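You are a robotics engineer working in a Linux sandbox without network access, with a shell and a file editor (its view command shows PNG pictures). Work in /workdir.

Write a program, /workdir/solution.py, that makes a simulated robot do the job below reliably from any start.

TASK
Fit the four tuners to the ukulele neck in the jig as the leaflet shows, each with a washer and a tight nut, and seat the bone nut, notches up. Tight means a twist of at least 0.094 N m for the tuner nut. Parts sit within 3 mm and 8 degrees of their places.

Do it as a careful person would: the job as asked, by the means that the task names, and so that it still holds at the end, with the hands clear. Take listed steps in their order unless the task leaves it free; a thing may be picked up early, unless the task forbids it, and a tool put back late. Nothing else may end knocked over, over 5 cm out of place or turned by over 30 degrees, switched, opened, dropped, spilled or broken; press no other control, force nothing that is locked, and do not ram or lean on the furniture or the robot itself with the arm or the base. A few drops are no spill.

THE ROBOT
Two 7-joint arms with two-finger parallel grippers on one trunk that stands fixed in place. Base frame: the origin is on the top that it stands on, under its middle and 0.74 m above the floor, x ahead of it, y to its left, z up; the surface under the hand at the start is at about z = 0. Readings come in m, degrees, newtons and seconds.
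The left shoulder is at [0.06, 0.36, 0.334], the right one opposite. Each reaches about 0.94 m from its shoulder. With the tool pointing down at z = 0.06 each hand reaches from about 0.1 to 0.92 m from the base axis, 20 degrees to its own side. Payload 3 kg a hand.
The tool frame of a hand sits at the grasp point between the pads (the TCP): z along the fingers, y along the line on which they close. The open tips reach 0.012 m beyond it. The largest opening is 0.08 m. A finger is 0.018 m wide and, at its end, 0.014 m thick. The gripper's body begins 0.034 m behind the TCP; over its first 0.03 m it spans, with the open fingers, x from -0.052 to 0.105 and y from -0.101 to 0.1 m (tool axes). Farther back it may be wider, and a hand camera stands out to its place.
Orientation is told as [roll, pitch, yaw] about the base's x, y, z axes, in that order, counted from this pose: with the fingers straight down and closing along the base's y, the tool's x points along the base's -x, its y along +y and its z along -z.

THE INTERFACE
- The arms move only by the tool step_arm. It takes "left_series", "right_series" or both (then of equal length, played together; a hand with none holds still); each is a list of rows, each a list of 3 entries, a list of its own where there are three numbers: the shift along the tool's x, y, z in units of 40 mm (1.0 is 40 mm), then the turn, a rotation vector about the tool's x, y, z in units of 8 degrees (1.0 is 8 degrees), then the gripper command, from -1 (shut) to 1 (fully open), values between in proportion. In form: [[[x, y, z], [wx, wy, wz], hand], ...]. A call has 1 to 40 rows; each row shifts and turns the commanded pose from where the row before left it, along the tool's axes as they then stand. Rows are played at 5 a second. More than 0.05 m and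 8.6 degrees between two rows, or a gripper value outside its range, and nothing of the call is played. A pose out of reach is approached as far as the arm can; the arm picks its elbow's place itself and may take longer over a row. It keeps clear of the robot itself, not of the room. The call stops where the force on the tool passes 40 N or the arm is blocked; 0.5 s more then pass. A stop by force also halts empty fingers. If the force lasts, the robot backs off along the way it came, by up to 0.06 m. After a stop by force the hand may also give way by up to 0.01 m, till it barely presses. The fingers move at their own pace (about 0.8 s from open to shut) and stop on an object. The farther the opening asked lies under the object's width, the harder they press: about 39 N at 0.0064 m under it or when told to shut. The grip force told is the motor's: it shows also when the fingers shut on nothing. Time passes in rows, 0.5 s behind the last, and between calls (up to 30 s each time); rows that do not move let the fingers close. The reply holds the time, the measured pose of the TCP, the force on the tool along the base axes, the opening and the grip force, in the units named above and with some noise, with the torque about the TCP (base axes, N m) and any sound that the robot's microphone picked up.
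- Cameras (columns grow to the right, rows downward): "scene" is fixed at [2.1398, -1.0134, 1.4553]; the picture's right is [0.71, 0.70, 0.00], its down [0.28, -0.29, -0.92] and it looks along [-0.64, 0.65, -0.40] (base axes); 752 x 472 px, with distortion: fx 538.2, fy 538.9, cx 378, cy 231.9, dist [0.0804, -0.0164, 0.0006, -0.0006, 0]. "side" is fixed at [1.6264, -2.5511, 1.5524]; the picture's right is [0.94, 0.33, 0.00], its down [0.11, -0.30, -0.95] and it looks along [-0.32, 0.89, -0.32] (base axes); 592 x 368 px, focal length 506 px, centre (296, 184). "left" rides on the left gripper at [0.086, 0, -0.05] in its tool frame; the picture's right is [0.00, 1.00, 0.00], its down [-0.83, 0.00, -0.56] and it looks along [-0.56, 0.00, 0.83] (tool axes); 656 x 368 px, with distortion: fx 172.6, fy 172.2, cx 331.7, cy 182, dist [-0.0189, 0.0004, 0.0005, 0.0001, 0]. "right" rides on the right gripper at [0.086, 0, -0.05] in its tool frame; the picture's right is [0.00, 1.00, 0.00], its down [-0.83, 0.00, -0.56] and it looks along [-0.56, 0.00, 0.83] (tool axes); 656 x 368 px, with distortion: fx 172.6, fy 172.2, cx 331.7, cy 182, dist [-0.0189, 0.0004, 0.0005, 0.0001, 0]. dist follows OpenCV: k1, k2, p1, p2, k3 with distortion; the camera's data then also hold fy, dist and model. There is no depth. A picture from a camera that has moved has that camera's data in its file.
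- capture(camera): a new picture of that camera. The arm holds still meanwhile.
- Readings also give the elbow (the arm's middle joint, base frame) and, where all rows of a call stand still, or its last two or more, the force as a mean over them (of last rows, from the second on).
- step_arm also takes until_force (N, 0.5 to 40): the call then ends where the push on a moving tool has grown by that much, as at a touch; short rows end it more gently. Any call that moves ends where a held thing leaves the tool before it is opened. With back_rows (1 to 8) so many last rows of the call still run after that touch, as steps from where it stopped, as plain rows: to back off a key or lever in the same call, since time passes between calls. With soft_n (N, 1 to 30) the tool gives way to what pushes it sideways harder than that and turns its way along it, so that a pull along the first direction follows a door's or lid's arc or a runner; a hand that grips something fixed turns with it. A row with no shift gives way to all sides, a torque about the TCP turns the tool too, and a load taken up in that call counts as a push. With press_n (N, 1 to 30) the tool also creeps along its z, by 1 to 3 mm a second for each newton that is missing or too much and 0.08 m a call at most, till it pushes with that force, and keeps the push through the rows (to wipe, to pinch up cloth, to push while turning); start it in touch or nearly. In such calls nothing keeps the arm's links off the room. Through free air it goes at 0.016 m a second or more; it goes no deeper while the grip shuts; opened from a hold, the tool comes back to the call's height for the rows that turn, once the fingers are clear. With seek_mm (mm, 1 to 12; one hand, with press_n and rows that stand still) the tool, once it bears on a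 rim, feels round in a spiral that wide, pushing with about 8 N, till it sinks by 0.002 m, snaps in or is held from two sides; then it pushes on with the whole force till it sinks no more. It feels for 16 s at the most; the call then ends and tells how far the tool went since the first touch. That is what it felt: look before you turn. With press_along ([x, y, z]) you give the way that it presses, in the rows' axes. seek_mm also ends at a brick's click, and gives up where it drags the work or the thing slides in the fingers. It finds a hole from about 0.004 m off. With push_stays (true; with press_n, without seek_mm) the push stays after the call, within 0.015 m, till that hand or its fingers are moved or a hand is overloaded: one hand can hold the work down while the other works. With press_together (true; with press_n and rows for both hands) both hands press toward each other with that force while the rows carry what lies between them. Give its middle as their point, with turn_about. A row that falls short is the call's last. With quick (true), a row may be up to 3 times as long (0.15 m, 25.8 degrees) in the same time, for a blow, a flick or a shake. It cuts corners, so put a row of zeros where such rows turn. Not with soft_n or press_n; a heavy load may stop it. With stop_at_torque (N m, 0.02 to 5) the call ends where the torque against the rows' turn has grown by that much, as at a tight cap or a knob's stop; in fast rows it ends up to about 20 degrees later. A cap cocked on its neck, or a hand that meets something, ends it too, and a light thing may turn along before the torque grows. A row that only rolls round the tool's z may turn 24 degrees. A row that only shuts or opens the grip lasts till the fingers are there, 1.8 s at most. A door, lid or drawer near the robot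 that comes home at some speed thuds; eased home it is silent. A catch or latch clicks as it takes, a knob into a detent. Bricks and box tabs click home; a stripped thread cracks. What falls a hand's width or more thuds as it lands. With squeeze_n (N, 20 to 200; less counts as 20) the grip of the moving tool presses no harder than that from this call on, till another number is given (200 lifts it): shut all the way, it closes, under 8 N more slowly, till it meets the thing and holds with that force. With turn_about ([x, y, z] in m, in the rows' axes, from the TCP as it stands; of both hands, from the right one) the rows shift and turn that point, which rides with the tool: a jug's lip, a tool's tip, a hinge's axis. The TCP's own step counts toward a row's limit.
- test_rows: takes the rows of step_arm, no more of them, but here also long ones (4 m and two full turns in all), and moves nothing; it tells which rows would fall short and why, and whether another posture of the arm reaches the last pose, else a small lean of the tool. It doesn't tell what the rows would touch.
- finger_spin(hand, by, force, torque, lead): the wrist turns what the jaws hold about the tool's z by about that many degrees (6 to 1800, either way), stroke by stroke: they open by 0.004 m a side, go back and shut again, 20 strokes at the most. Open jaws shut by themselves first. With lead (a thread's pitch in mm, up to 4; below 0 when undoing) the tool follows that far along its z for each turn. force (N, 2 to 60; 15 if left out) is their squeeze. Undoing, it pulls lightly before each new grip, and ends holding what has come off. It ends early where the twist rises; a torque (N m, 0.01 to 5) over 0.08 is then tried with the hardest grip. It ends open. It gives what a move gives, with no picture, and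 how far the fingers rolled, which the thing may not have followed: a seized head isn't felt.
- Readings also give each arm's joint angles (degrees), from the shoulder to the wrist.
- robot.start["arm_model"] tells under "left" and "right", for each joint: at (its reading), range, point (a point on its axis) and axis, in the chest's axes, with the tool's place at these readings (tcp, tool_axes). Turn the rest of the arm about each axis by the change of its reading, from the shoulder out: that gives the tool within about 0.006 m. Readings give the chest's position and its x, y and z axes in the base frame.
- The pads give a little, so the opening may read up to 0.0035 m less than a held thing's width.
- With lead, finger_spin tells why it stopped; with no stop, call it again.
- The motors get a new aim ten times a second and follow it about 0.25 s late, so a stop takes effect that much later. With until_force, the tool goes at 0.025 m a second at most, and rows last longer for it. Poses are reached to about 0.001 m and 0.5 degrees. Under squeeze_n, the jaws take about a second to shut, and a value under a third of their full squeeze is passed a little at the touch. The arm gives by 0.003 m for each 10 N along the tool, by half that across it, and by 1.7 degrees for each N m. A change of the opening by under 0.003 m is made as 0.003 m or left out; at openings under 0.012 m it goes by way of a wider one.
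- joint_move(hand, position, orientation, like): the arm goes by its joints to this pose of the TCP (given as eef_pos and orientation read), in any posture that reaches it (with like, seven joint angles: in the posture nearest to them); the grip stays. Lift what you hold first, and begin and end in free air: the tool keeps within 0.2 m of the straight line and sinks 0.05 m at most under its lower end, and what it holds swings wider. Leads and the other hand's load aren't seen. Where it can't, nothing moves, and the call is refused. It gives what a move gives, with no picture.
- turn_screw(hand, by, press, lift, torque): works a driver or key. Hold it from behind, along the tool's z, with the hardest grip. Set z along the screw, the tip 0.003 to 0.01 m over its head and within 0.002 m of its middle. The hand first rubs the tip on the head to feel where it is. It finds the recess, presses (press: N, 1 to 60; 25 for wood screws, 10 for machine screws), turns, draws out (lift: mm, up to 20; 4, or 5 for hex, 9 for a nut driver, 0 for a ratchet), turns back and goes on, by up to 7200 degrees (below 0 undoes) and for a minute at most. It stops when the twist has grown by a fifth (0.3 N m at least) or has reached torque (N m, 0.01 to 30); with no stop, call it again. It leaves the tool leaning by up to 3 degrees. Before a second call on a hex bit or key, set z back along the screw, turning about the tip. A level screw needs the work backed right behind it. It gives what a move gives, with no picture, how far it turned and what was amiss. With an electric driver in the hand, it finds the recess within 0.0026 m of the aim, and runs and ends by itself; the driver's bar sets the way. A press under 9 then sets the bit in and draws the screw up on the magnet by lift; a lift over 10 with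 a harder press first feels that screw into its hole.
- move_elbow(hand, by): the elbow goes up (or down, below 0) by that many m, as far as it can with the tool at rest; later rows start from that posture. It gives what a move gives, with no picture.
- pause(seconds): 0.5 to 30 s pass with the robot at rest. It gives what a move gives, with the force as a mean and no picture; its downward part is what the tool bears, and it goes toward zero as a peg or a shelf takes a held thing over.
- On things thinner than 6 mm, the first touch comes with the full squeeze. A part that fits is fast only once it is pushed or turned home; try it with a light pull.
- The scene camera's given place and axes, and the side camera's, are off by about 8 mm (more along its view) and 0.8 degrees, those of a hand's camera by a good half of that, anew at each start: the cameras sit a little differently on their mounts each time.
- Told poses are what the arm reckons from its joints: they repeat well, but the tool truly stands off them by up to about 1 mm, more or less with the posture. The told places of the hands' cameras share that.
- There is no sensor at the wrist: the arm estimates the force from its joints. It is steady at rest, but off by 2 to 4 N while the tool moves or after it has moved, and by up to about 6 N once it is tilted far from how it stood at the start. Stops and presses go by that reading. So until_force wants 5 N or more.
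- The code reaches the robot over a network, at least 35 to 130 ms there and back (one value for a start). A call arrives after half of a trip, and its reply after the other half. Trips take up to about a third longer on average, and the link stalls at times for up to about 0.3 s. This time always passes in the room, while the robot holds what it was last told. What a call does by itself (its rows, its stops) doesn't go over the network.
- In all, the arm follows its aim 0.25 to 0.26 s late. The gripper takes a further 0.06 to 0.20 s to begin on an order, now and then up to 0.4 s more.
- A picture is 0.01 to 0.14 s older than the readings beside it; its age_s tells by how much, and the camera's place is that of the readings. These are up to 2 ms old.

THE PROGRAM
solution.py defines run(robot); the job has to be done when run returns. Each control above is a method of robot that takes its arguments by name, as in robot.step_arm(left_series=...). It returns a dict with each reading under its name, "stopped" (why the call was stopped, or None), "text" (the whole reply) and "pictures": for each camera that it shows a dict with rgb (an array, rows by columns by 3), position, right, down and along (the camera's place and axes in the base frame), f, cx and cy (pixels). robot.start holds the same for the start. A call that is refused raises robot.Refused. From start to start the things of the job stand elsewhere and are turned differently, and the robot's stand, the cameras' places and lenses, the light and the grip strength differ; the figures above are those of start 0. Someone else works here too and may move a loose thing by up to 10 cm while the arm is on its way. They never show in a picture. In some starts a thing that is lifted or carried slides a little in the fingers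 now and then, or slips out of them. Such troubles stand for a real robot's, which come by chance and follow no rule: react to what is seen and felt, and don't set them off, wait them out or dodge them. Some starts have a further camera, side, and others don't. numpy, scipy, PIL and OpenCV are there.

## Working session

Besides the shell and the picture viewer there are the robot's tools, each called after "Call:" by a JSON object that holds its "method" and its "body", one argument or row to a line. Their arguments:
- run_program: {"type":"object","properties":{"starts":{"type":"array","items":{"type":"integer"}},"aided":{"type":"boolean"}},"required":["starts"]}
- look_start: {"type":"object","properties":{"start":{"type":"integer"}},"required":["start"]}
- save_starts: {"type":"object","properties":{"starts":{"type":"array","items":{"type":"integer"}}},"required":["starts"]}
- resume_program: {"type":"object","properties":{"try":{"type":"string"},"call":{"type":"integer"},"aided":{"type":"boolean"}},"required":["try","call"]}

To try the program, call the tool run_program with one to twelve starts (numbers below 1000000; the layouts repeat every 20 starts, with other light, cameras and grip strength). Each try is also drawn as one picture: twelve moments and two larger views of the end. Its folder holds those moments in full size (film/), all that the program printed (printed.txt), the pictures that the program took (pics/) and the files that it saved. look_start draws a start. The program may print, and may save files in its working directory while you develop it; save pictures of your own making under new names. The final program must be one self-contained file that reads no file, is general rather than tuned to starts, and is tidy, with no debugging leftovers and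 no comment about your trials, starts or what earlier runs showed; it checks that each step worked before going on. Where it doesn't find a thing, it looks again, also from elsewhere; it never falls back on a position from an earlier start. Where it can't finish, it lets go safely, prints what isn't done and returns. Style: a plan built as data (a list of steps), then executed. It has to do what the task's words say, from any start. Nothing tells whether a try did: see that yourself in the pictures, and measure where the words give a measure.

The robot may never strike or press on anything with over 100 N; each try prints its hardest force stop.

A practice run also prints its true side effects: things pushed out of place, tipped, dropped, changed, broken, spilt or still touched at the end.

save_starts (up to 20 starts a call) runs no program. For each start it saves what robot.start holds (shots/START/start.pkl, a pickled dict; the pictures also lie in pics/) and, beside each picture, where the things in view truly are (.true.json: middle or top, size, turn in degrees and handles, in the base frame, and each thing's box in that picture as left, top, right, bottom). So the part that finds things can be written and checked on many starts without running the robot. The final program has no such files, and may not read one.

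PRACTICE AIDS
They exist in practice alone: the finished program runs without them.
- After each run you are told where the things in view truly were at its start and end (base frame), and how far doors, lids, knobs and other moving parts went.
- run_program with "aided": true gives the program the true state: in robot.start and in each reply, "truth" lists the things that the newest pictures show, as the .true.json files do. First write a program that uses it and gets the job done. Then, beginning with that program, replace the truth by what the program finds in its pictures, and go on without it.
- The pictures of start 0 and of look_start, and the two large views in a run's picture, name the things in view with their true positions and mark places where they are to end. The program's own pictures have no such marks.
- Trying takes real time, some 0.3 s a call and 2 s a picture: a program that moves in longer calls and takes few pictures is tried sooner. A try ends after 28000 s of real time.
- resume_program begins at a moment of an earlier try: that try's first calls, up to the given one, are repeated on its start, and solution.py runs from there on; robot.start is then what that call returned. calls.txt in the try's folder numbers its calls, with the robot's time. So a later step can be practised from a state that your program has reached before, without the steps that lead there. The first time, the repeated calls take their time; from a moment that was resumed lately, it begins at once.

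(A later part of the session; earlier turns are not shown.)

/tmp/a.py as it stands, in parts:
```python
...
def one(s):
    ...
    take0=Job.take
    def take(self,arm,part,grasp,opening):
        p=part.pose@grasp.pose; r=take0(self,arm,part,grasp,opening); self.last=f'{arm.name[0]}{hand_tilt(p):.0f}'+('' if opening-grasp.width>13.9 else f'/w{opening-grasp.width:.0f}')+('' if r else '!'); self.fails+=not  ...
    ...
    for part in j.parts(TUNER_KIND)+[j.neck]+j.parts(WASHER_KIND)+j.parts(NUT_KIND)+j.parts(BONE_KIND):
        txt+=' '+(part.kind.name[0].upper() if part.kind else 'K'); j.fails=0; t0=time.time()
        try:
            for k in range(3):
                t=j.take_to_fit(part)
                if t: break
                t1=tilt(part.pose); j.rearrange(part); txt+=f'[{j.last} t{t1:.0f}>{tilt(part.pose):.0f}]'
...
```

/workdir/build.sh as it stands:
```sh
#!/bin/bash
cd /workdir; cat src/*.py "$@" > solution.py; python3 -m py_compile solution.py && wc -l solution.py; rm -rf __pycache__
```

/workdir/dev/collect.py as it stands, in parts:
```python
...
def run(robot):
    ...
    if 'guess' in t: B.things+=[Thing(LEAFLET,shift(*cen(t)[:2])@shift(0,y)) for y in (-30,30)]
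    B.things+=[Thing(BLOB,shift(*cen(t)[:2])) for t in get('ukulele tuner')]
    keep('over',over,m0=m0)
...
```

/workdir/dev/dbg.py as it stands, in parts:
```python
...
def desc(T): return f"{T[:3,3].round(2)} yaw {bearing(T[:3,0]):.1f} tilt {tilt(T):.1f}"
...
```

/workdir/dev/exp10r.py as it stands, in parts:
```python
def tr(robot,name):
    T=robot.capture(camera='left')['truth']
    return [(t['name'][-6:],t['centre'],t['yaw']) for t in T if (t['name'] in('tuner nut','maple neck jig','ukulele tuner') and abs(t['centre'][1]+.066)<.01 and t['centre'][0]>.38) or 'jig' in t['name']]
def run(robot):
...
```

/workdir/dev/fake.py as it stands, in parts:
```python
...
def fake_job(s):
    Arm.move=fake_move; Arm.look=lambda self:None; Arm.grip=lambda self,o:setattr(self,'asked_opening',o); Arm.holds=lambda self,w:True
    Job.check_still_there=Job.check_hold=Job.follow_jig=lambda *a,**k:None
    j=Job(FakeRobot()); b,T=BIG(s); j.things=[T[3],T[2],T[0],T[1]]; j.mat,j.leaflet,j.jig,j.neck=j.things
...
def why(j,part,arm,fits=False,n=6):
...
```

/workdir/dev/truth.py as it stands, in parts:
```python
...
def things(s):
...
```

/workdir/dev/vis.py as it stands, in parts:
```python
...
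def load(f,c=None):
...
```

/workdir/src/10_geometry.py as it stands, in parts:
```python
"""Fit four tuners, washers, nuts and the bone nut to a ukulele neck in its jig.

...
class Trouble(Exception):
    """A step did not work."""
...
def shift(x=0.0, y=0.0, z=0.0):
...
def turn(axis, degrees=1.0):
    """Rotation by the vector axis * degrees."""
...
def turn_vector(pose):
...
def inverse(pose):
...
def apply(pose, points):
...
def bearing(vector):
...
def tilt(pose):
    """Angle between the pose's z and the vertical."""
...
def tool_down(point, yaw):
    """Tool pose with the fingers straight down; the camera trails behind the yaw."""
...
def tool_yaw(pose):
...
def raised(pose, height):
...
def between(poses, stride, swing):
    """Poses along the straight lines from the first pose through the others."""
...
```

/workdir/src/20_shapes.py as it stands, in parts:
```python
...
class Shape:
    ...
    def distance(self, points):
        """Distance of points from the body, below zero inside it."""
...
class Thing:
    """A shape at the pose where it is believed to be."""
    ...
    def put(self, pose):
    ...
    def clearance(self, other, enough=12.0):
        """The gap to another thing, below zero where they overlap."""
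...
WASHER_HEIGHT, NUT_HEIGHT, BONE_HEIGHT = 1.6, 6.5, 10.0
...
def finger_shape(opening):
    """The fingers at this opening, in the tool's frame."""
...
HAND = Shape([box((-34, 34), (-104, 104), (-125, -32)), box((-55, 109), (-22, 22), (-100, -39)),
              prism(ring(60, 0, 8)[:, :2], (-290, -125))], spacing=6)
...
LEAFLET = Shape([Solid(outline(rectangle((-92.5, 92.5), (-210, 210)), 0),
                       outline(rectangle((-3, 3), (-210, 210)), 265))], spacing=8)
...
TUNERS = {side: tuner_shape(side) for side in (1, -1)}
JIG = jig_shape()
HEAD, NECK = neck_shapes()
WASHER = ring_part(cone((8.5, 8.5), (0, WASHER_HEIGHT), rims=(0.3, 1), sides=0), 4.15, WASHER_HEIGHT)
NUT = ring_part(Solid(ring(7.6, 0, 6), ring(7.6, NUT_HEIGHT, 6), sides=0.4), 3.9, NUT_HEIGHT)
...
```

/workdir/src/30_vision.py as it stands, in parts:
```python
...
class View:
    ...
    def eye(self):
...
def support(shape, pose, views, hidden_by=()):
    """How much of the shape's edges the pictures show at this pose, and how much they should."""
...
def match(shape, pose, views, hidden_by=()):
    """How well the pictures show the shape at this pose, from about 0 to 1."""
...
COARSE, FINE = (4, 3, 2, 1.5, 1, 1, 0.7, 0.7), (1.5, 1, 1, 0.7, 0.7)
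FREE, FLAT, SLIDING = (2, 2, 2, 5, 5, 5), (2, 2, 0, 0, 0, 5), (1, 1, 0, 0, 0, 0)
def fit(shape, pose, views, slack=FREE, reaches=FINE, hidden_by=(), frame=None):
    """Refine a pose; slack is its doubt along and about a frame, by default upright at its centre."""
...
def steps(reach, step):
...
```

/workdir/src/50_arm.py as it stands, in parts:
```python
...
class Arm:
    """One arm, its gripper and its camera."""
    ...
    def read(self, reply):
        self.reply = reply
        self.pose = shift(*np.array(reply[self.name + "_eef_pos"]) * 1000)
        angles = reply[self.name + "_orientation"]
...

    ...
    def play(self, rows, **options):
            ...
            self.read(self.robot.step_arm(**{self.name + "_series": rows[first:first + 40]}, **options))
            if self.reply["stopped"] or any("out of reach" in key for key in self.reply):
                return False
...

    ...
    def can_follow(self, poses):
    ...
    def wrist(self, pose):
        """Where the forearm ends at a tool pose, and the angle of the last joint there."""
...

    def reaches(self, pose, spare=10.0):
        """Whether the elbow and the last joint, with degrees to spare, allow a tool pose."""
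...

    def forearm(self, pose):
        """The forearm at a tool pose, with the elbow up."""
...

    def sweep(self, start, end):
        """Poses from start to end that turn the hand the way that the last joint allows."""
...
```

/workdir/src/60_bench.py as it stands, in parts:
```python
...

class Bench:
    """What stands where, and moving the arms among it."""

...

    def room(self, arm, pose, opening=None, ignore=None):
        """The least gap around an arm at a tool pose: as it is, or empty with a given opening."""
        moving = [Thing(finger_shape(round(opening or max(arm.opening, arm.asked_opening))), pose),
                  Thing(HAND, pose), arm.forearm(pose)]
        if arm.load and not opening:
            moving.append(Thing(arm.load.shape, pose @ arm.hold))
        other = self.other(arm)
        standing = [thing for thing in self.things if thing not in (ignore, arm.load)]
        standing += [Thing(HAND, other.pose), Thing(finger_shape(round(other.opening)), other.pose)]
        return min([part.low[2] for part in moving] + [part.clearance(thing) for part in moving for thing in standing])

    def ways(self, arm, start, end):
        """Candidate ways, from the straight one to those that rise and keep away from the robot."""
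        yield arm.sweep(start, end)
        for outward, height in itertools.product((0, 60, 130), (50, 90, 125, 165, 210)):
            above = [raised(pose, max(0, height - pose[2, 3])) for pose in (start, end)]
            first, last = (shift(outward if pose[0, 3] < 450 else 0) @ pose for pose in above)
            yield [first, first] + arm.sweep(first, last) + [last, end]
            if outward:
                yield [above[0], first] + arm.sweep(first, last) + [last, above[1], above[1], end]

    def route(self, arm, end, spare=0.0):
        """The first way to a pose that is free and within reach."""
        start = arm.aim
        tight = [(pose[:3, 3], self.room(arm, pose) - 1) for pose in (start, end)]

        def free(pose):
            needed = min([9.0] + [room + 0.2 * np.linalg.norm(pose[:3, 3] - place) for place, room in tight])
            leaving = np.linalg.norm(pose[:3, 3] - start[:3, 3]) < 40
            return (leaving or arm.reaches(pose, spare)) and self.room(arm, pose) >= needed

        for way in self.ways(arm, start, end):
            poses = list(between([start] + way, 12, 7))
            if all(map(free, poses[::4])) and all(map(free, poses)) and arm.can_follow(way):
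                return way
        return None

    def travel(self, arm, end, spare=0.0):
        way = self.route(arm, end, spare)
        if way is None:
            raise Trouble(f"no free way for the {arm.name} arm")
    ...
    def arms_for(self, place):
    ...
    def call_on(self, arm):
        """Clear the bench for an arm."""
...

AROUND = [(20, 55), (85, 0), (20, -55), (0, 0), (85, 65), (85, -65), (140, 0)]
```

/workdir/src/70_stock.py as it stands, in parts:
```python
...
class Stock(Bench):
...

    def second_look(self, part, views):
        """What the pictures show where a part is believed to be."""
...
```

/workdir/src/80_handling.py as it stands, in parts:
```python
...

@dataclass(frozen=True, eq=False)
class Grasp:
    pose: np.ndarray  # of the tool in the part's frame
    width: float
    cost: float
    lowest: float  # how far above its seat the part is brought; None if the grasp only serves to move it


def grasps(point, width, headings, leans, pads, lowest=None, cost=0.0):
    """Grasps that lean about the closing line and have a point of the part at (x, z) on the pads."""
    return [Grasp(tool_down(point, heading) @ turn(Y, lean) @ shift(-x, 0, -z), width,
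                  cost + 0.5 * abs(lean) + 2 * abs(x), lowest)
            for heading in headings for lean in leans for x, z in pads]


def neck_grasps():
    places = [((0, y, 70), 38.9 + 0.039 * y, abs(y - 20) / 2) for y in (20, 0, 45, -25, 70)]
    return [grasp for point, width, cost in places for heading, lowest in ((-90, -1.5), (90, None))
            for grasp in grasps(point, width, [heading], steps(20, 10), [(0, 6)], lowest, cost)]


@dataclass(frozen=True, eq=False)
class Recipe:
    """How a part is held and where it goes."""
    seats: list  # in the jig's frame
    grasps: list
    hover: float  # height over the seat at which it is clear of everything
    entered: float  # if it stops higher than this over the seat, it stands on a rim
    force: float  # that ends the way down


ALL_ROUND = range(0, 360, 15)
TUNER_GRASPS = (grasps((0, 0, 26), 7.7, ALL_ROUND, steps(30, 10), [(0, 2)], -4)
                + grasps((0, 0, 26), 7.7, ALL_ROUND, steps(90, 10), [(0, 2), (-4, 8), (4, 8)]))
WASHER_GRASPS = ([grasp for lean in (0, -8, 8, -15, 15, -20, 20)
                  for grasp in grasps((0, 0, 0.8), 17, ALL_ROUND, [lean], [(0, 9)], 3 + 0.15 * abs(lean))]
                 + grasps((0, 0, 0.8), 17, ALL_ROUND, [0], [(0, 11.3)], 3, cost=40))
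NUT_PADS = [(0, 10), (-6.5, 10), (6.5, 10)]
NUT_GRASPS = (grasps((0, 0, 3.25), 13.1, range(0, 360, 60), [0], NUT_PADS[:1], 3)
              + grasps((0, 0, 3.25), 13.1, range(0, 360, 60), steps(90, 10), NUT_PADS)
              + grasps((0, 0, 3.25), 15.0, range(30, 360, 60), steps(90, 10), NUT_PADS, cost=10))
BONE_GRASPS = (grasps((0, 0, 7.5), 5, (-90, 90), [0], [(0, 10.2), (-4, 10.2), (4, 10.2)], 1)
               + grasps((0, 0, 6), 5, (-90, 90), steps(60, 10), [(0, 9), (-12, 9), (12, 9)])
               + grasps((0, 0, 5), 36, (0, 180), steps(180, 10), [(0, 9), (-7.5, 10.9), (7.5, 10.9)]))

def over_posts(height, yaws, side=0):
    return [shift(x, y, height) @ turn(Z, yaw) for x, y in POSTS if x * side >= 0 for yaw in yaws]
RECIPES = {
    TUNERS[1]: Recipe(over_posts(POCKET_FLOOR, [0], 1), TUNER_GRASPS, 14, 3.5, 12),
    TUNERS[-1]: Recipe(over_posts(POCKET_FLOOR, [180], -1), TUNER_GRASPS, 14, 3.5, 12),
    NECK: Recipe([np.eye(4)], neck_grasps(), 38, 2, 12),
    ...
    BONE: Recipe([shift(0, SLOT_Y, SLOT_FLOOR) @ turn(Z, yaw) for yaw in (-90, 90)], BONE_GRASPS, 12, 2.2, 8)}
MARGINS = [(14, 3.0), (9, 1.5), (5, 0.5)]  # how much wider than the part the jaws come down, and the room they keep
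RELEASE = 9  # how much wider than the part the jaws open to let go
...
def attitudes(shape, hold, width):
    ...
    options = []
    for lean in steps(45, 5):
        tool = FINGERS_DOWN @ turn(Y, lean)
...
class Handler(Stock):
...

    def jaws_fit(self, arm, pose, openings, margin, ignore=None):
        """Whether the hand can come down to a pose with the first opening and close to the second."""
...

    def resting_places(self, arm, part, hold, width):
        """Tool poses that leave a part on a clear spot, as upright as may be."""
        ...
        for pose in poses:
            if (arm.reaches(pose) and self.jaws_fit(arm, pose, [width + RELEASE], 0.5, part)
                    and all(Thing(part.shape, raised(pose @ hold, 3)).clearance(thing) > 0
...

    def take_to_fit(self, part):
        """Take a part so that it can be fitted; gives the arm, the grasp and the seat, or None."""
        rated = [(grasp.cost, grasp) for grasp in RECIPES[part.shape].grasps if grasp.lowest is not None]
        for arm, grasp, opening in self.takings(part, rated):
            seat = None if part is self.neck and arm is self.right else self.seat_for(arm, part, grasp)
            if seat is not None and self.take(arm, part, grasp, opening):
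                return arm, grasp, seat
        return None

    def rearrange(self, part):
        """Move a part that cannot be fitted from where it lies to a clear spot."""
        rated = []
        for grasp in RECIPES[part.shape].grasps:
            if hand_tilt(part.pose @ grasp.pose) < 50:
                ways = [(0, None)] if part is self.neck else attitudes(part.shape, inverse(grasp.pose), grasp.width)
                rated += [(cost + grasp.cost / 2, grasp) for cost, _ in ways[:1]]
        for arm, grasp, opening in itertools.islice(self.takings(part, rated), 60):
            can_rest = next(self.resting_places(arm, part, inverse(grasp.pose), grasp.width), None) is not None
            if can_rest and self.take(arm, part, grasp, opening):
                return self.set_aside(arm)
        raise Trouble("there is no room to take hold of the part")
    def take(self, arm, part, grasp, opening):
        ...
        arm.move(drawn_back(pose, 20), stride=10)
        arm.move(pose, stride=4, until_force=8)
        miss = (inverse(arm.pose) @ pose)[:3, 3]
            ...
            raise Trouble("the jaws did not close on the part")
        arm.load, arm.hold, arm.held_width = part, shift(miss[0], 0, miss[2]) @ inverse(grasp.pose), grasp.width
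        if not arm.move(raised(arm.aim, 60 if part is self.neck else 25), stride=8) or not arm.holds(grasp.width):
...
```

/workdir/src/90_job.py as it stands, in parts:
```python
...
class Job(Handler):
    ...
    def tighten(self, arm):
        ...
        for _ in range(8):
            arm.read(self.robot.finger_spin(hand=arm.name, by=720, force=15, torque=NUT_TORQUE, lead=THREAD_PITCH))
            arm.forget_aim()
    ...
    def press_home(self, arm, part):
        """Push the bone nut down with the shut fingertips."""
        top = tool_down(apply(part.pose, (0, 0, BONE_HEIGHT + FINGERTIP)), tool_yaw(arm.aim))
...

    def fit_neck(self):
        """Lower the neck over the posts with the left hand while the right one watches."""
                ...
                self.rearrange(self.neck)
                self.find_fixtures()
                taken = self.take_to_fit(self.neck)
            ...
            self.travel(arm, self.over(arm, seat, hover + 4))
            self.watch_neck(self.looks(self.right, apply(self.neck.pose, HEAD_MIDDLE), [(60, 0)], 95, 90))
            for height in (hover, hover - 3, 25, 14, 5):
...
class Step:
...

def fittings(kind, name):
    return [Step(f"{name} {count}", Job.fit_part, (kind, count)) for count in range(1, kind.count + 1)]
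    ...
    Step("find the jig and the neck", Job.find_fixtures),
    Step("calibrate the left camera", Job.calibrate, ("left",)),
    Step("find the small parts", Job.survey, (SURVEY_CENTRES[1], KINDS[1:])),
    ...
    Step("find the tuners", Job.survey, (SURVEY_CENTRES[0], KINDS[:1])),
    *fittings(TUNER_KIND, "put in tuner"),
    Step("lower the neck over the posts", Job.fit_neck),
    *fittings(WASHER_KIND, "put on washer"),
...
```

View /workdir/v/a.png

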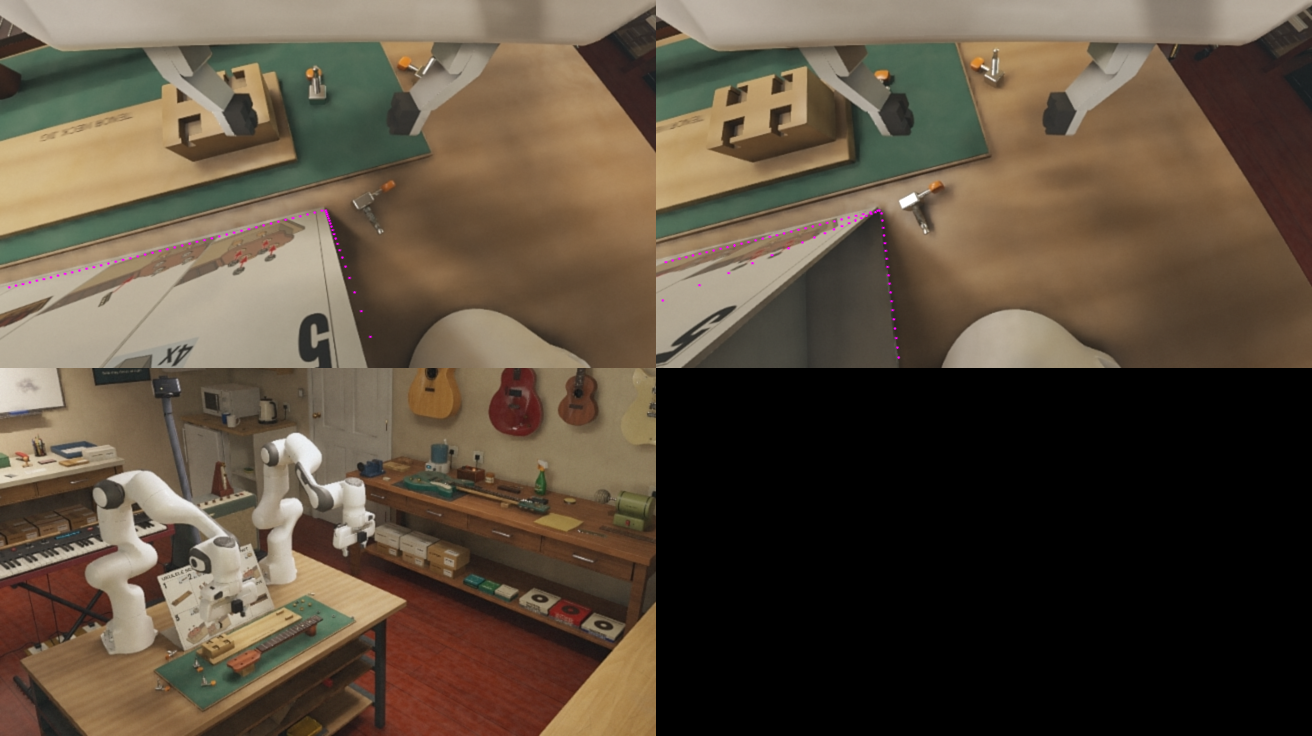

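```bash
cd /workdir && cat > dev/ed.py <<'E'
def sub(f,a,b):
    f='/workdir/src/'+f; s=open(f).read(); assert s.count(a)==1,(f,a,s.count(a)); open(f,'w').write(s.replace(a,b))
def span(f,a,b,new):
    f='/workdir/src/'+f; s=open(f).read(); assert s.count(a)==1,(f,a,s.count(a)); i=s.index(a); k=s.index(b,i+1) if b else len(s); open(f,'w').write(s[:i]+new+s[k:])
E
python3 - <<'E'
exec(open('/workdir/dev/ed.py').read())
span('60_bench.py','    def room(','    def travel(','''    def room(self, arm, pose, opening=None, ignore=None):
        """The least gap around an arm at a tool pose: as things are now, or planned with an opening."""
        moving = [Thing(finger_shape(round(opening or max(arm.opening, arm.asked_opening))), pose),
                  Thing(HAND, pose), arm.forearm(pose)]
        standing = [thing for thing in self.things if thing not in (ignore, arm.load)]
        if not opening:
            other = self.other(arm)
            standing += [Thing(HAND, other.pose), Thing(finger_shape(round(other.opening)), other.pose)]
            moving += [Thing(arm.load.shape, pose @ arm.hold)] if arm.load else []
        return min([part.low[2] for part in moving] + [part.clearance(thing) for part in moving for thing in standing])

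    def route(self, arm, end):
        """A way to a pose that is free and within reach: straight, or else over and round things."""
        ends = arm.aim, end
        tight = [(pose[:3, 3], self.room(arm, pose) - 1) for pose in ends]

        def free(pose):
            needed = min([9.0] + [room + 0.2 * np.linalg.norm(pose[:3, 3] - place) for place, room in tight])
            leaving = np.linalg.norm(pose[:3, 3] - arm.aim[:3, 3]) < 40
            return (leaving or arm.reaches(pose, 0)) and self.room(arm, pose) >= needed

        def free_way(way):
            poses = list(between(way, 12, 7))
            return all(map(free, poses[::4])) and all(map(free, poses))

        @lru_cache
        def leg(which, height, detour):
            (ahead, outward, first_rise), pose = DETOURS[detour], ends[which]
            rise = max(0, height - pose[2, 3])
            way = [pose] + [raised(pose, first_rise * rise)] * 2 + [shift(ahead, outward * arm.side, rise) @ pose]
            return way if free_way(way) else None

        options = [(0, 0, 0)] + sorted(
            itertools.product((50, 90, 130, 170, 215), *[range(len(DETOURS))] * 2),
            key=lambda option: option[0] + sum(np.hypot(*DETOURS[detour][:2]) for detour in option[1:]))
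        refusals = 0
        for height, leaving, arriving in options:
            out, back = leg(0, height, leaving), leg(1, height, arriving)
            middle = out and back and arm.sweep(out[-1], back[-1])
            if middle and free_way(out[-1:] + middle):
                way = out[1:] + middle + back[-2::-1] if height else middle
                if arm.can_follow(way):
                    return way
                refusals += 1
                if refusals > 12:
                    break
        return None

''')
sub('60_bench.py','''    def travel(self, arm, end, spare=0.0):
        way = self.route(arm, end, spare)''','''    def travel(self, arm, end):
        way = self.route(arm, end)''')
sub('60_bench.py','''class Bench:''','''DETOURS = [(0, 0, 1)] + [(ahead, outward, first_rise)  # how a way leaves its ends; the share that it rises first
                         for ahead, outward in ((60, 0), (40, 70), (130, 0)) for first_rise in (1, 0.4, 0)]
AROUND = [(20, 55), (85, 0), (20, -55), (0, 0), (85, 65), (85, -65), (140, 0)]  # camera behind and aside of a point


class Bench:''')
sub('60_bench.py','''

AROUND = [(20, 55), (85, 0), (20, -55), (0, 0), (85, 65), (85, -65), (140, 0)]

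''','''
''')
span('80_handling.py','@dataclass(frozen=True, eq=False)\nclass Grasp','def neck_grasps','''@dataclass(frozen=True, eq=False)
class Grasp:
    pose: np.ndarray  # of the tool in the part's frame, as the jaws close
    hold: np.ndarray  # of the part in the tool's frame, once it is pressed between them
    width: float
    cost: float
    lowest: float  # how far above its seat the part is brought; None if the grasp only serves to move it


def grasps(frame, width, headings, leans, pads, lowest=None, cost=0.0, skews=(0,)):
    """Grasps that close across a frame's z, lean about the closing line and have its origin at (x, z) on the pads."""
    found = []
    for heading, lean, skew, (x, z) in itertools.product(headings, leans, skews, pads):
        jaws, pad = frame @ tool_down((0, 0, 0), heading) @ turn(Y, lean), shift(-x, 0, -z)
        found.append(Grasp(jaws @ turn(X, skew) @ pad, inverse(jaws @ pad), width,
                           cost + 0.5 * abs(lean) + abs(skew) + 2 * abs(x), lowest))
    return found


def tuner_grasps(side):
    bush, knob = shift(0, 0, 26), shift(31, 5 * side, 6) @ turn(X, 90)
    return (grasps(bush, 7.7, ALL_ROUND, steps(30, 10), [(0, 2)], -4)
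            + grasps(bush, 7.7, ALL_ROUND, steps(90, 10), [(0, 2), (-4, 8), (4, 8)])
            + grasps(knob, 5.6, (0, 180), steps(180, 15), [(0, 8)], cost=30, skews=steps(20, 10)))


''')
span('80_handling.py','def neck_grasps','@dataclass(frozen=True, eq=False)\nclass Recipe','''def neck_grasps():
    return [grasp for y in (20, 0, 45, -25, 70) for heading, lowest in ((-90, -1.5), (90, None))
            for grasp in grasps(shift(0, y, 70), 38.9 + 0.039 * y, [heading], steps(20, 10), [(0, 6)],
                                lowest, abs(y - 20) / 2)]


def washer_grasps():
    rim, headings = shift(0, 0, WASHER_HEIGHT / 2), np.arange(0, 360, 7.5)
    return [grasp for lean in steps(20, 5)
            for grasp in grasps(rim, 17, headings, [lean], [(0, 9)], 3 + 0.15 * abs(lean))
            ] + grasps(rim, 17, ALL_ROUND, [0], [(0, 11.3)], 3, cost=40)


def nut_grasps():
    middle, flats = shift(0, 0, NUT_HEIGHT / 2), range(0, 360, 60)
    return (grasps(middle, 13.1, flats, [0], [(0, 10)], 3)
            + grasps(middle, 13.1, flats, steps(90, 10), [(x, 10) for x in (0, -6, 6, -9, 9)])
            + grasps(middle, 14.0, ALL_ROUND, steps(90, 10), [(x, 10) for x in (0, -5, 5)], cost=25))


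def bone_grasps():
    faces, ends = (-90, 90), (0, 180)
    return (grasps(shift(0, 0, 7.5), 5, faces, [0], [(x, 10.2) for x in (0, -4, 4)], 1)
            + grasps(shift(0, 0, 6), 5, faces, steps(60, 10), [(x, 9) for x in (0, -12, 12)])
            + grasps(shift(0, 0, 5), 36, ends, steps(180, 10), [(0, 9), (-7.5, 10.9), (7.5, 10.9)]))


''')
span('80_handling.py','ALL_ROUND = range','def over_posts','')
sub('80_handling.py','''@dataclass(frozen=True, eq=False)
class Grasp''','''ALL_ROUND = range(0, 360, 15)


@dataclass(frozen=True, eq=False)
class Grasp''')
s=open('/workdir/src/80_handling.py').read()
s=s.replace('[0], 1), TUNER_GRASPS','[0], 1), tuner_grasps(1)').replace('-1), TUNER_GRASPS','-1), tuner_grasps(-1)').replace('WASHER_GRASPS','washer_grasps()').replace('NUT_GRASPS','nut_grasps()').replace('BONE_GRASPS','bone_grasps()').replace('for lean in steps(45, 5)','for lean in steps(55, 5)')
open('/workdir/src/80_handling.py','w').write(s)
span('80_handling.py','    def jaws_fit(','    def resting_places(','''    def jaws_fit(self, arm, pose, opening, margin, ignore=None):
        """Whether the hand can come down to a pose with this opening, keeping a margin to its sides."""
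        return (all(arm.reaches(drawn_back(pose, back), 3) for back in (0, 40))
                and self.room(arm, pose, opening, ignore) > -0.4
                and all(self.room(arm, drawn_back(pose, back), opening, ignore) > margin
                        for back in (margin + 0.6, 10, 20, 30, 40)))

    def takings(self, part, rate):
        """Arm, grasp and opening for each way to take a part, roomy and well rated ones first."""
        options = []
        for rank, arm in enumerate(self.arms_for(part.centre)):
            for grasp in RECIPES[part.shape].grasps:
                pose = part.pose @ grasp.pose
                cost = rate(arm, grasp) if hand_tilt(pose) < 52 else None
                if cost is not None:
                    cost += 100 * rank + hand_tilt(pose) / 2 + arm.strain(pose)
                    options += [(cost + extra, arm, grasp, grasp.width + wider, margin)
                                for wider, margin, extra in MARGINS]
        for _, arm, grasp, opening, margin in sorted(options, key=lambda option: option[0]):
            pose, shut = part.pose @ grasp.pose, grasp.width + 2
            if (self.jaws_fit(arm, pose, opening, margin) and self.room(arm, pose, shut, part) > -0.4
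                    and Thing(finger_shape(round(shut)), np.eye(4)).clearance(Thing(part.shape, grasp.hold)) > 0):
                yield arm, grasp, opening

    def free_seats(self, arm, part, grasp):
        """Seats that are not yet taken, and the tool pose at each, the least strained first."""
        taken = [other.seat[:3, 3] for other in self.fitted(part.kind) if other is not part]
        options = [(seat, raised(self.jig.pose @ seat @ grasp.pose, max(0, grasp.lowest)))
                   for seat in RECIPES[part.shape].seats
                   if all(flat_distance(seat[:3, 3], place) > 5 for place in taken)]
        return sorted(options, key=lambda option: arm.strain(option[1]))

    def fittings(self, part):
        """Arm, grasp, opening and seat for each way to fit a part from where it lies."""
        def rate(arm, grasp):
            if grasp.lowest is None or (part is self.neck and arm is self.right):
                return None
            if part.shape in (WASHER, NUT):
                return grasp.cost
            return min((grasp.cost + arm.strain(pose) for _, pose in self.free_seats(arm, part, grasp)), default=None)

        for arm, grasp, opening in self.takings(part, rate):
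            for seat, pose in self.free_seats(arm, part, grasp):
                if arm.reaches(pose) and self.jaws_fit(arm, pose, grasp.width + RELEASE, 0.5, part):
                    yield arm, grasp, opening, seat
                    break

''')
span('80_handling.py','    def take_to_fit(','    def take(','''    def take_to_fit(self, part):
        """Take a part so that it can be fitted; gives the arm, the grasp and the seat, or None."""
        for arm, grasp, opening, seat in itertools.islice(self.fittings(part), 20):
            if self.take(arm, part, grasp, opening):
                return arm, grasp, seat
        return None

    def rearrange(self, part):
        """Move a part that cannot be fitted from where it lies to a clear spot."""
        def rate(_, grasp):
            costs = [0] if part is self.neck else [cost for cost, _ in attitudes(part.shape, grasp.hold, grasp.width)]
            return costs[0] + grasp.cost / 2 if costs else None

        for arm, grasp, opening in itertools.islice(self.takings(part, rate), 60):
            can_rest = next(self.resting_places(arm, part, grasp.hold, grasp.width), None) is not None
            if can_rest and self.take(arm, part, grasp, opening):
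                return self.set_aside(arm)
        raise Trouble("there is no room to take hold of the part")

''')
sub('80_handling.py','@ inverse(grasp.pose), grasp.width','@ grasp.hold, grasp.width')
sub('80_handling.py','self.jaws_fit(arm, pose, [width + RELEASE], 0.5, part)','self.jaws_fit(arm, pose, width + RELEASE, 0.5, part)')
sub('80_handling.py','MARGINS = [(14, 3.0), (9, 1.5), (5, 0.5)]  # how much wider than the part the jaws come down, and the room they keep','MARGINS = [(14, 3.0, 0), (9, 1.5, 20), (5, 0.5, 50)]  # opening over the part\'s width, room kept, cost')
sub('50_arm.py','''    def forearm(self, pose):''','''    def strain(self, pose):
        """A cost that grows towards the ends of the last joint's range."""
        return 20 * ((self.wrist(pose)[1] + 45) / 164) ** 4

    def forearm(self, pose):''')
s=open('/workdir/src/90_job.py').read().replace('def fittings(kind','def one_by_one(kind').replace('*fittings(','*one_by_one('); open('/workdir/src/90_job.py','w').write(s)
E
export OMP_NUM_THREADS=1; timeout 550 python3 /tmp/a.py 'range(20)'
```

```text
1: T Tr10 T Tr1 Kl10 Wl15 W Wl10 W N N N N B 5
0: T Tr5 Tr10 T K Wl15 Wl10 W W N[l0 t0>0] N N N B 6
3: T Tr6 T T Kl1 Wl15 W W W N N N B[l0 t0>0] 5
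2: Tr13 Tr10 T T[r50 t89>10] Kl1 Wl15 W W W N Nl3 N N[l10 t0>0] B 7
5: Tr18 T[r11 t30>0] T T Kl6 Wl15 W W W N N N Nl0/w5 B 7
4: Tr20 T T Tr7 K Wl15 W Wl0/w5 W N N Nl0/w9 N[l20 t0>0] Bl28 8
6: T T T T K Wl15 W Wl10 Wl5 N N N N B 5
7: T Tr2 Tr6 T Kl6 Wl15 W Wl5 W N N[l0 t0>0] N[l20 t0>0] N B 9
8: T[r31/w5 t90>90][r40 t90>15] T T T Kl1 Wl15 W W W N N N N B[l26 t17>0] 7
9: T T[r20 t90>15] T T K Wl15 W W W N[l0 t0>0] N N N B 6
11: T T Tr10 T Kl1 Wl15 W W Wl5 N[l0 t0>0] N N B 5
10: Tr23 T T T Kl1 Wl15 W Wr5 Wl5 N N N<there is no room to take hold of the part> B 10
12: T Tr14 Tr13 T Kl5 Wl15 W Wl10 Wl5 N[l0 t0>0] Nl0/w5 N N B[l30 t0>0] 6
13: T T Tr6 T Kl1 Wl15 W W W N[l10/w9 t0>0] N N N[l0 t0>0] Bl38/w5 8
15: T T T T Kl1 Wl15 W Wl15 W N N N Nl0/w5 B 4
14: T[r44/w5 t104>30] T T T Kl1 Wl15 W Wl10 W N[l0 t0>0] N N[l10 t0>0] N[l20 t0>0] B 10
16: T T T T[r20 t90>15] K[r22 t5>0] Wl15 Wl5 Wl5 W N N N N[l0 t0>0] B[l16 t16>0] 7
17: T T[r20 t90>15] T K Wl15 W Wl10 W N N[l0 t0>0] N[l0 t0>0] N B[l0 t90>45][l15 t45>0] 9
19: T T T T Kl1 Wl15 W Wl5 W N N N N B 4
18: T T T Tr10 K Wl15 W W W N N N N<there is no room to take hold of the part>(10s) B 14
```

```bash
cd /workdir && cat > /tmp/b.py <<'E'
exec(open('/workdir/dev/fake.py').read())
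def near(j,kind,xy): return min(j.parts(kind),key=lambda p:flat_distance(apply(inverse(j.mat.pose),p.centre),(*xy,0)))
for s,xy in ((10,(0,276)),(18,(-18,253))):
    j=fake_job(s); j.clear_hands(); j.neck.put(j.jig.pose); j.things=[t for t in j.things if t.kind is not WASHER_KIND]; p=near(j,NUT_KIND,xy); print(s); why(j,p,j.left,n=4)
    T=list(itertools.islice(j.takings(p,lambda a,g:g.cost),200)); print(len(T),[(a.name[0],round(hand_tilt(p.pose@g.pose)),round(tool_yaw(p.pose@g.pose)),round(o-g.width),len(attitudes(NUT,g.hold,g.width))) for a,g,o in T[:12]])
    for a,g,o in T[:2]: a.asked_opening=o; print(j.route(a,drawn_back(p.pose@g.pose,40)) is not None, next(j.resting_places(a,p,g.hold,g.width),None) is not None)
E
python3 /tmp/b.py
```

```text
10
   ((0.9, 'fing', 'nut'), np.True_, 'tilt 40 yaw -265 w13.1 wr 261 j7 64')
   ((0.9, 'fing', 'nut'), np.True_, 'tilt 30 yaw -85 w13.1 wr 257 j7 -103')
   ((0.9, 'fing', 'nut'), np.True_, 'tilt 30 yaw -265 w13.1 wr 257 j7 77')
   ((0.9, 'fing', 'mat'), np.True_, 'tilt 10 yaw -85 w13.1 wr 282 j7 -55')
   ((-3.5, 'hand', 'neck'), np.False_, 'tilt 10 yaw -235 w14.0 wr 294 j7 -209')
   ((-3.5, 'hand', 'neck'), np.False_, 'tilt 10 yaw -235 w14.0 wr 254 j7 -222')
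   ((-3.5, 'hand', 'neck'), np.False_, 'tilt 10 yaw -235 w14.0 wr 251 j7 -223')
   ((-3.5, 'hand', 'neck'), np.False_, 'tilt 10 yaw -235 w14.0 wr 248 j7 -223')
155 [('l', 0, -85, 14, 15), ('l', 0, -85, 14, 15), ('l', 0, -85, 14, 13), ('l', 0, -85, 14, 16), ('l', 0, -85, 14, 17), ('l', 0, -85, 9, 15), ('l', 0, -85, 9, 15), ('l', 10, -85, 14, 16), ('l', 10, -85, 14, 14), ('l', 0, -70, 14, 15), ('l', 0, -85, 14, 15), ('l', 0, -100, 14, 15)]
True True
True True
18
   ((-0.7, 'fing', 'mat'), np.True_, 'tilt 40 yaw 72 w13.1 wr 285 j7 55')
   ((-0.7, 'fing', 'mat'), np.True_, 'tilt 30 yaw 72 w13.1 wr 273 j7 64')
   ((-0.7, 'fing', 'mat'), np.True_, 'tilt 20 yaw 72 w13.1 wr 266 j7 74')
   ((-0.7, 'fing', 'mat'), np.True_, 'tilt 20 yaw 72 w13.1 wr 265 j7 74')
   ((-2.7, 'fing', 'mat'), np.False_, 'tilt 30 yaw -213 w14.0 wr 231 j7 -208')
   ((-3.3, 'fing', 'mat'), np.False_, 'tilt 30 yaw -213 w14.0 wr 230 j7 -209')
   ((-3.8, 'fing', 'mat'), np.False_, 'tilt 20 yaw -228 w14.0 wr 228 j7 -222')
   ((-4.0, 'fing', 'mat'), np.False_, 'tilt 20 yaw -243 w14.0 wr 232 j7 116')
0 []
```

```bash
cd /workdir && cat > /tmp/b.py <<'E'
exec(open('/workdir/dev/fake.py').read())
def near(j,kind,xy): return min(j.parts(kind),key=lambda p:flat_distance(apply(inverse(j.mat.pose),p.centre),(*xy,0)))
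for s,xy in ((10,(-78,374)),):
    j=fake_job(s); j.clear_hands(); j.neck.put(j.jig.pose); j.things=[t for t in j.things if t.kind is not WASHER_KIND]; p=near(j,NUT_KIND,xy); print(s,p.centre,j.leaflet.pose[:3,3]); why(j,p,j.left,n=4)
    T=list(itertools.islice(j.takings(p,lambda a,g:g.cost),200)); print(len(T),[(a.name[0],round(hand_tilt(p.pose@g.pose)),round(tool_yaw(p.pose@g.pose)),round(o-g.width),len(attitudes(NUT,g.hold,g.width))) for a,g,o in T[:12]])
    for a,g,o in T[:2]: a.asked_opening=o; e=drawn_back(p.pose@g.pose,40); print(j.route(a,e) is not None, next(j.resting_places(a,p,g.hold,g.width),None) is not None)
E
python3 /tmp/b.py
```

```text
10 [296.76 334.84   3.25] [168.89  31.98   0.  ]
   ((0.9, 'fing', 'nut'), np.True_, 'tilt 10 yaw -59 w13.1 wr 199 j7 -42')
   ((0.4, 'fing', 'table'), np.True_, 'tilt 10 yaw -59 w13.1 wr 201 j7 -42')
   ((0.2, 'fing', 'table'), np.True_, 'tilt 10 yaw -74 w14.0 wr 197 j7 -54')
   ((0.2, 'fing', 'table'), np.True_, 'tilt 10 yaw -59 w14.0 wr 202 j7 -42')
   ((0.9, 'fing', 'nut'), np.False_, 'tilt 20 yaw -119 w13.1 wr 183 j7 -77')
   ((0.9, 'fing', 'nut'), np.False_, 'tilt 10 yaw -239 w13.1 wr 199 j7 -222')
   ((0.9, 'fing', 'nut'), np.False_, 'tilt 10 yaw -119 w13.1 wr 185 j7 -96')
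   ((0.9, 'fing', 'nut'), np.False_, 'tilt 0 yaw 61 w13.1 wr 191 j7 65')
0 []
```

```bash
cd /workdir && python3 - <<'E'
exec(open('/workdir/dev/ed.py').read())
span('50_arm.py','    def reaches(','    def forearm(','''    def reaches(self, pose, spare=10.0, nearest=195.0):
        """Whether the elbow and the last joint, with degrees to spare, allow a tool pose."""
        wrist, roll = self.wrist(pose)
        return nearest < np.linalg.norm(wrist - self.shoulder) < 690 and abs(roll + 45) < 164 - spare

    def strain(self, pose):
        """A cost that grows towards the ends of the ranges of the elbow and the last joint."""
        wrist, roll = self.wrist(pose)
        return 20 * ((roll + 45) / 164) ** 4 + 2 * max(0, 220 - np.linalg.norm(wrist - self.shoulder))

''')
sub('60_bench.py','''            leaving = np.linalg.norm(pose[:3, 3] - arm.aim[:3, 3]) < 40
            return (leaving or arm.reaches(pose, 0)) and self.room(arm, pose) >= needed''','''            at_an_end = any(np.linalg.norm(pose[:3, 3] - place) < 40 for place, _ in tight)
            return (at_an_end or arm.reaches(pose, 0)) and self.room(arm, pose) >= needed''')
sub('80_handling.py','arm.reaches(drawn_back(pose, back), 3)','arm.reaches(drawn_back(pose, back), 3, 170)')
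sub('90_job.py','''    def fit_neck(self):''','''    def make_room(self):
        """Move away the parts that the hand could not get at with the neck in the jig."""
        lying = self.neck.pose
        for part in self.loose(NUT_KIND) + self.loose(BONE_KIND):
            self.neck.put(self.jig.pose)
            near = NECK.distance(apply(inverse(self.jig.pose), [part.centre + 50 * Z]))[0] < 80
            hemmed_in = near and next(self.takings(part, lambda *_: 0), None) is None
            self.neck.put(lying)
            if hemmed_in and part.snags < 2 and part in self.things:
                part.snags += 1
                if self.inspect(self.call_on(self.arms_for(part.centre)[0]), part):
                    self.rearrange(part)

    def fit_neck(self):''')
sub('90_job.py','''    Step("lower the neck''','''    Step("make room for the neck", Job.make_room),
    Step("lower the neck''')
s=open('/tmp/a.py').read().replace("j.fails=0; t0=time.time()\n        try:\n","j.fails=0; t0=time.time()\n        try:\n            if part is j.neck:\n                j.last=''; j.inspect=lambda *a:True; j.make_room(); txt+='{'+j.last+'}' if j.last else ''\n")
open('/tmp/a.py','w').write(s)
E
cp /tmp/a.py dev/plan_test.py; export OMP_NUM_THREADS=1; timeout 550 python3 dev/plan_test.py 'range(20)'
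```

```text
1: T Tr10 T Tr1 Kl10 Wl15 W Wl10 W N N N N B 5
0: T Tr5 Tr10 T K Wl15 Wl10 W W N[l0 t0>0] N N N B 6
3: T Tr10 T T Kl1 Wl15 W W W N N N B[l0 t0>0] 5
2: Tr13 Tr10 T T[r50 t89>10] Kl1 Wl15 W W W N Nl3 N N[l10 t0>0] B 7
5: Tr18 Tr4(f1) T T Kl6 Wl15 W W W N N N Nl0/w5 B 6
4: Tr20 T T Tr7 K Wl15 W Wl0/w5 W N N Nl0/w9 N[l20 t0>0] Bl28 9
6: T T T T K Wl15 W Wl15 Wl5 N N N N B 4
7: T Tr2 Tr6 T Kl6 Wl15 W Wl5 W N N N[l20 t0>0] N B 8
8: T[r31/w5 t90>90][r40 t90>15] T T T Kl1 Wl15 W W W N N N N Bl17 8
9: T T[r20 t90>15] T T K Wl15 W W W N[l0 t0>0] N N N B 6
10: Tr23 T T T Kl1 Wl15 W Wr5 Wl5 N N N[l10 t0>0] B 9
11: T T Tr10 T Kl1 Wl15 W W Wl5 N[l0 t0>0] N N B 6
12: T Tr14 Tr13 T Kl5 Wl15 W Wl15 Wl5 N[l0 t0>0] Nl0/w5 N N B[l30 t0>0] 7
13: T T Tr6 T Kl1 Wl15 W W W N[l10/w9 t0>0] N N N[l0 t0>0] Bl38/w5 11
14: T[r44/w5 t104>30] T T T Kl1 Wl15 W Wl10 W N[l0 t0>0] N N N[l20 t0>0] B 10
15: T T T T Kl1 Wl15 W Wl15 W N N N Nl0/w5 B 9
16: T T T T[r20 t90>15] K[r22 t5>0] Wl15 Wl5 Wl5 W N N N N[l0 t0>0] B[l16 t16>0] 8
17: T T[r20 t90>15] T K Wl15 W Wl10 W N N[l0 t0>0] N[l0 t0>0] N B[l0 t90>45][l15 t45>0] 9
19: T T T T Kl1 Wl15 W Wl5 W N N N N B 4
18: T T T Tr10 K{l0}(13s) Wl15 W W W N N N N B 17
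```

```bash
cd /workdir && cat > dev/trace.py <<'E'

import functools, io, os, traceback
LOG=open('log.txt','w',buffering=1); TRUTH={}; SHOT=[0]; CALLS=[0]
def log(*a): print(*a,file=LOG)
def f1(v): return '('+' '.join('%.1f'%x for x in np.ravel(v))+')'
def name_of(t): return t.kind.name if t.kind else 'neck'
def terr(t):
    key={'tuner':'ukulele tuner','nut':'tuner nut','bone nut':'bone','washer':'washer','neck':'ukulele neck'}[name_of(t)]
    c=[np.array(x['centre'])*1000 for x in TRUTH.get('now',[]) if key in x['name']]
    return '' if not c else ' true%+.1f'%min(np.linalg.norm(x-t.centre) for x in c)
def show(j,t): L=inverse(j.jig.pose)@t.pose; return f"{name_of(t)}{'-' if t.shape is TUNERS[-1] else ''} {f1(L[:3,3])} y{bearing(L[:3,0]):.0f} t{tilt(L):.0f} s{t.score:.2f}{terr(t)}"
NAMED={}
for _k,_v in list(globals().items()):
    if isinstance(_v,(Shape,Kind)): NAMED[_k]=_v
NAMED.update(T1=TUNERS[1],T2=TUNERS[-1])
class _P(pickle.Pickler):
    def persistent_id(self,o):
        if o is ROBOT[0]: return 'robot'
        for k,v in NAMED.items():
            if o is v: return k
class _U(pickle.Unpickler):
    def persistent_load(self,k): return ROBOT[0] if k=='robot' else NAMED[k]
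ROBOT=[None]
def stash(j,name,**extra):
    r=[a.reply for a in (j.left,j.right)]; j.left.reply=j.right.reply=None
    _P(open(name+'.pkl','wb')).dump(dict(job=j,**extra)); j.left.reply,j.right.reply=r
def unstash(f): return _U(open(f,'rb')).load()
def vmeta(V): return [dict(n=v.n,name=v.arm.name,tool=v.tool,opening=v.op) for v in V]
def hook(cls,name):
    def deco(f):
        old=getattr(cls,name)
        def new(*a,**k): return f(old,*a,**k)
        setattr(cls,name,new)
        for s in PLAN:
            if s.action is old: object.__setattr__(s,'action',new)
    return deco
class Spy:
    def __init__(s,r): s.r=r; s.start=r.start; s.Refused=r.Refused
    def __getattr__(s,n):
        def call(**k):
            CALLS[0]+=1; out=getattr(s.r,n)(**k)
            if n=='capture': SHOT[0]+=1; TRUTH['now']=out.get('truth',[])
            if out.get('stopped') and 'until_force' not in k and n!='finger_spin' or any('out of reach' in x for x in out): log('   STOP',CALLS[0],n,(out.get('stopped') or 'out of reach')[:110])
            for x in out:
                if 'sound' in x or 'heard' in x: log('   SOUND',CALLS[0],out[x])
            if n=='finger_spin': log('   spin',out.get('fingers rolled'),f1(np.array(out[k['hand']+'_eef_pos'])*1000),(out.get('stopped') or '')[:50])
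            return out
        return call
@hook(Arm,'look')
def _(old,a): v=old(a); v.n=SHOT[0]; v.op=a.opening; LASTV.append(v); del LASTV[:-6]; return v
LASTV=[]
def snap(j,tag,V,**extra): stash(j,f'k{V[-1].n:03d}_{tag}',views=vmeta(V),**extra)
@hook(Job,'find_fixtures')
def _(old,j):
    old(j); V=LASTV[-3:]; log(' fixtures jig',desc(j.jig.pose),'%.2f'%match(JIG,j.jig.pose,V,[j.neck]),show(j,j.neck),'%.2f'%match(NECK,j.neck.pose,V),'leaf',f1(j.leaflet.pose[:2,3]),'%.2f'%match(LEAFLET,j.leaflet.pose,V))
@hook(Job,'calibrate')
def _(old,j,n): old(j,n); log(' cal',n,desc(j.jig.pose),'%.2f'%match(JIG,j.jig.pose,LASTV[-5:],[j.neck]))
@hook(Job,'notice')
def _(old,j,kind,V,c,r):
    b=list(j.things); old(j,kind,V,c,r)
    for t in j.things:
        if t not in b: log('  noticed',V[-1].n,show(j,t))
@hook(Job,'survey')
def _(old,j,c,k): log(' survey',f1(c)); old(j,c,k); snap(j,'survey',LASTV[-5:])
@hook(Job,'second_look')
def _(old,j,p,V):
    snap(j,'look%d'%j.things.index(p),V); f=old(j,p,V); log('  look',V[-1].n,show(j,f),'moved %.1f'%np.linalg.norm(f.centre-p.centre)); return f
@hook(Job,'check_still_there')
def _(old,j,p,v):
    snap(j,'still%d'%j.things.index(p),[v]); h=j.screens(p.centre,p); q=fit(p.shape,p.pose,[v],FLAT,COARSE[2:],h); a,b=support(p.shape,q,[v],h); log('  hover',v.n,'m%.2f w%.0f'%(a/b,b),f1(apply(q,p.shape.centre)-p.centre)); old(j,p,v)
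@hook(Job,'take')
def _(old,j,a,p,g,o):
    q=p.pose@g.pose; r=old(j,a,p,g,o); log('  take',a.name,name_of(p),r,'tilt %.0f yaw %.0f open+%.0f cost %.0f'%(hand_tilt(q),tool_yaw(q),o-g.width,g.cost),'w%.1f'%a.opening,'miss',f1((a.hold-g.hold)[:3,3]) if r else ''); return r
@hook(Job,'set_aside')
def _(old,j,a): p=a.load; old(j,a); log('  set aside',show(j,p))
@hook(Job,'follow_jig')
def _(old,j,V,least=0.):
    snap(j,'jig',V); b=j.jig.pose
    try: old(j,V,0.)
    finally:
        n=j.jig.pose; d=apply(n,HEAD_MIDDLE)-apply(b,HEAD_MIDDLE); log('  jig',V[-1].n,f1(d[:2]),'m%.2f'%match(JIG if j.neck.seat is None else NECK,n,V,j.things[4:]))
    if np.linalg.norm(d)<=least: j.move_jig(b)
@hook(Job,'check_hold')
def _(old,j,a,v):
    snap(j,'hold',[v]); p=a.load; h=j.screens(p.centre,p); b=a.hold; q=fit(p.shape,p.pose,[v],(.5,0,2,0,4,4*(p.kind is TUNER_KIND)),FINE,h,a.pose); m=match(p.shape,p.pose,[v],h); D=inverse(a.pose)@q@inverse(b); old(j,a,v)
    log('  hold',v.n,'m%.2f>%.2f'%(m,match(p.shape,q,[v],h)),f1(D[:3,3]),f1(turn_vector(D)),'' if a.hold is b else 'CHANGED '+f1((a.hold@inverse(b))[:3,3])+f1(turn_vector(a.hold@inverse(b))))
@hook(Job,'insert')
def _(old,j,a,seat,low):
    m=Arm.move
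    def move(s,*p,**k):
        r=m(s,*p,**k)
        if 'until_force' in k: log('   tap',f1((s.pose-j.over(s,seat,0))[:3,3]),'free' if r else 'touch')
        return r
    Arm.move=move
    try: old(j,a,seat,low)
    finally: Arm.move=m
@hook(Job,'watch_neck')
def _(old,j,V):
    snap(j,'neck',V); b=j.neck.pose; old(j,V); L=inverse(j.jig.pose)@j.neck.pose; log('  watch',V[-1].n,'head',f1(apply(L,HEAD_MIDDLE)-HEAD_MIDDLE),f1(turn_vector(L)),'corr',f1(apply(j.neck.pose,HEAD_MIDDLE)-apply(b,HEAD_MIDDLE)),'m%.2f'%match(NECK,j.neck.pose,V))
@hook(Job,'seat_of')
def _(old,j,p):
    r=old(j,p)
    if p is j.neck: L=inverse(j.jig.pose)@p.pose; log('  neck at',f1(apply(L,HEAD_MIDDLE)-HEAD_MIDDLE),f1(turn_vector(L)))
    return r
_carry,_run=carry_out,run
def carry_out(j,step):
    n=PLAN.index(step) if step in PLAN else 99; stash(j,'step%02d'%n); log(f'== {n} {step.name} call {CALLS[0]} real {_time.time()-T0:.0f}'); return _carry(j,step)
_print=print
def print(*a,**k):
    _print(*a,**k)
    if 'file' not in k: _print('!!',CALLS[0],*a,file=LOG)
def run(robot):
    global T0; T0=_time.time(); ROBOT[0]=robot=Spy(robot)
    try:
        if robot.start.get('pictures') and not robot.start.get('time_s'): return _run(robot)
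        f,n=open('/workdir/dev/resume.txt').read().split(); j=unstash(f'/workdir/runs/{f}/step{int(n):02d}.pkl')['job']
        for step in PLAN[int(n):]:
            if not carry_out(j,step): break
    except Exception: log(traceback.format_exc()); raise
    finally: log('end real %.0f calls %d'%(_time.time()-T0,CALLS[0]))
E
cat > dev.sh <<'E'
#!/bin/bash
cd /workdir; ./build.sh dev/dbg.py dev/trace.py
E
chmod +x dev.sh; ./dev.sh
```

```text
1829 solution.py
```

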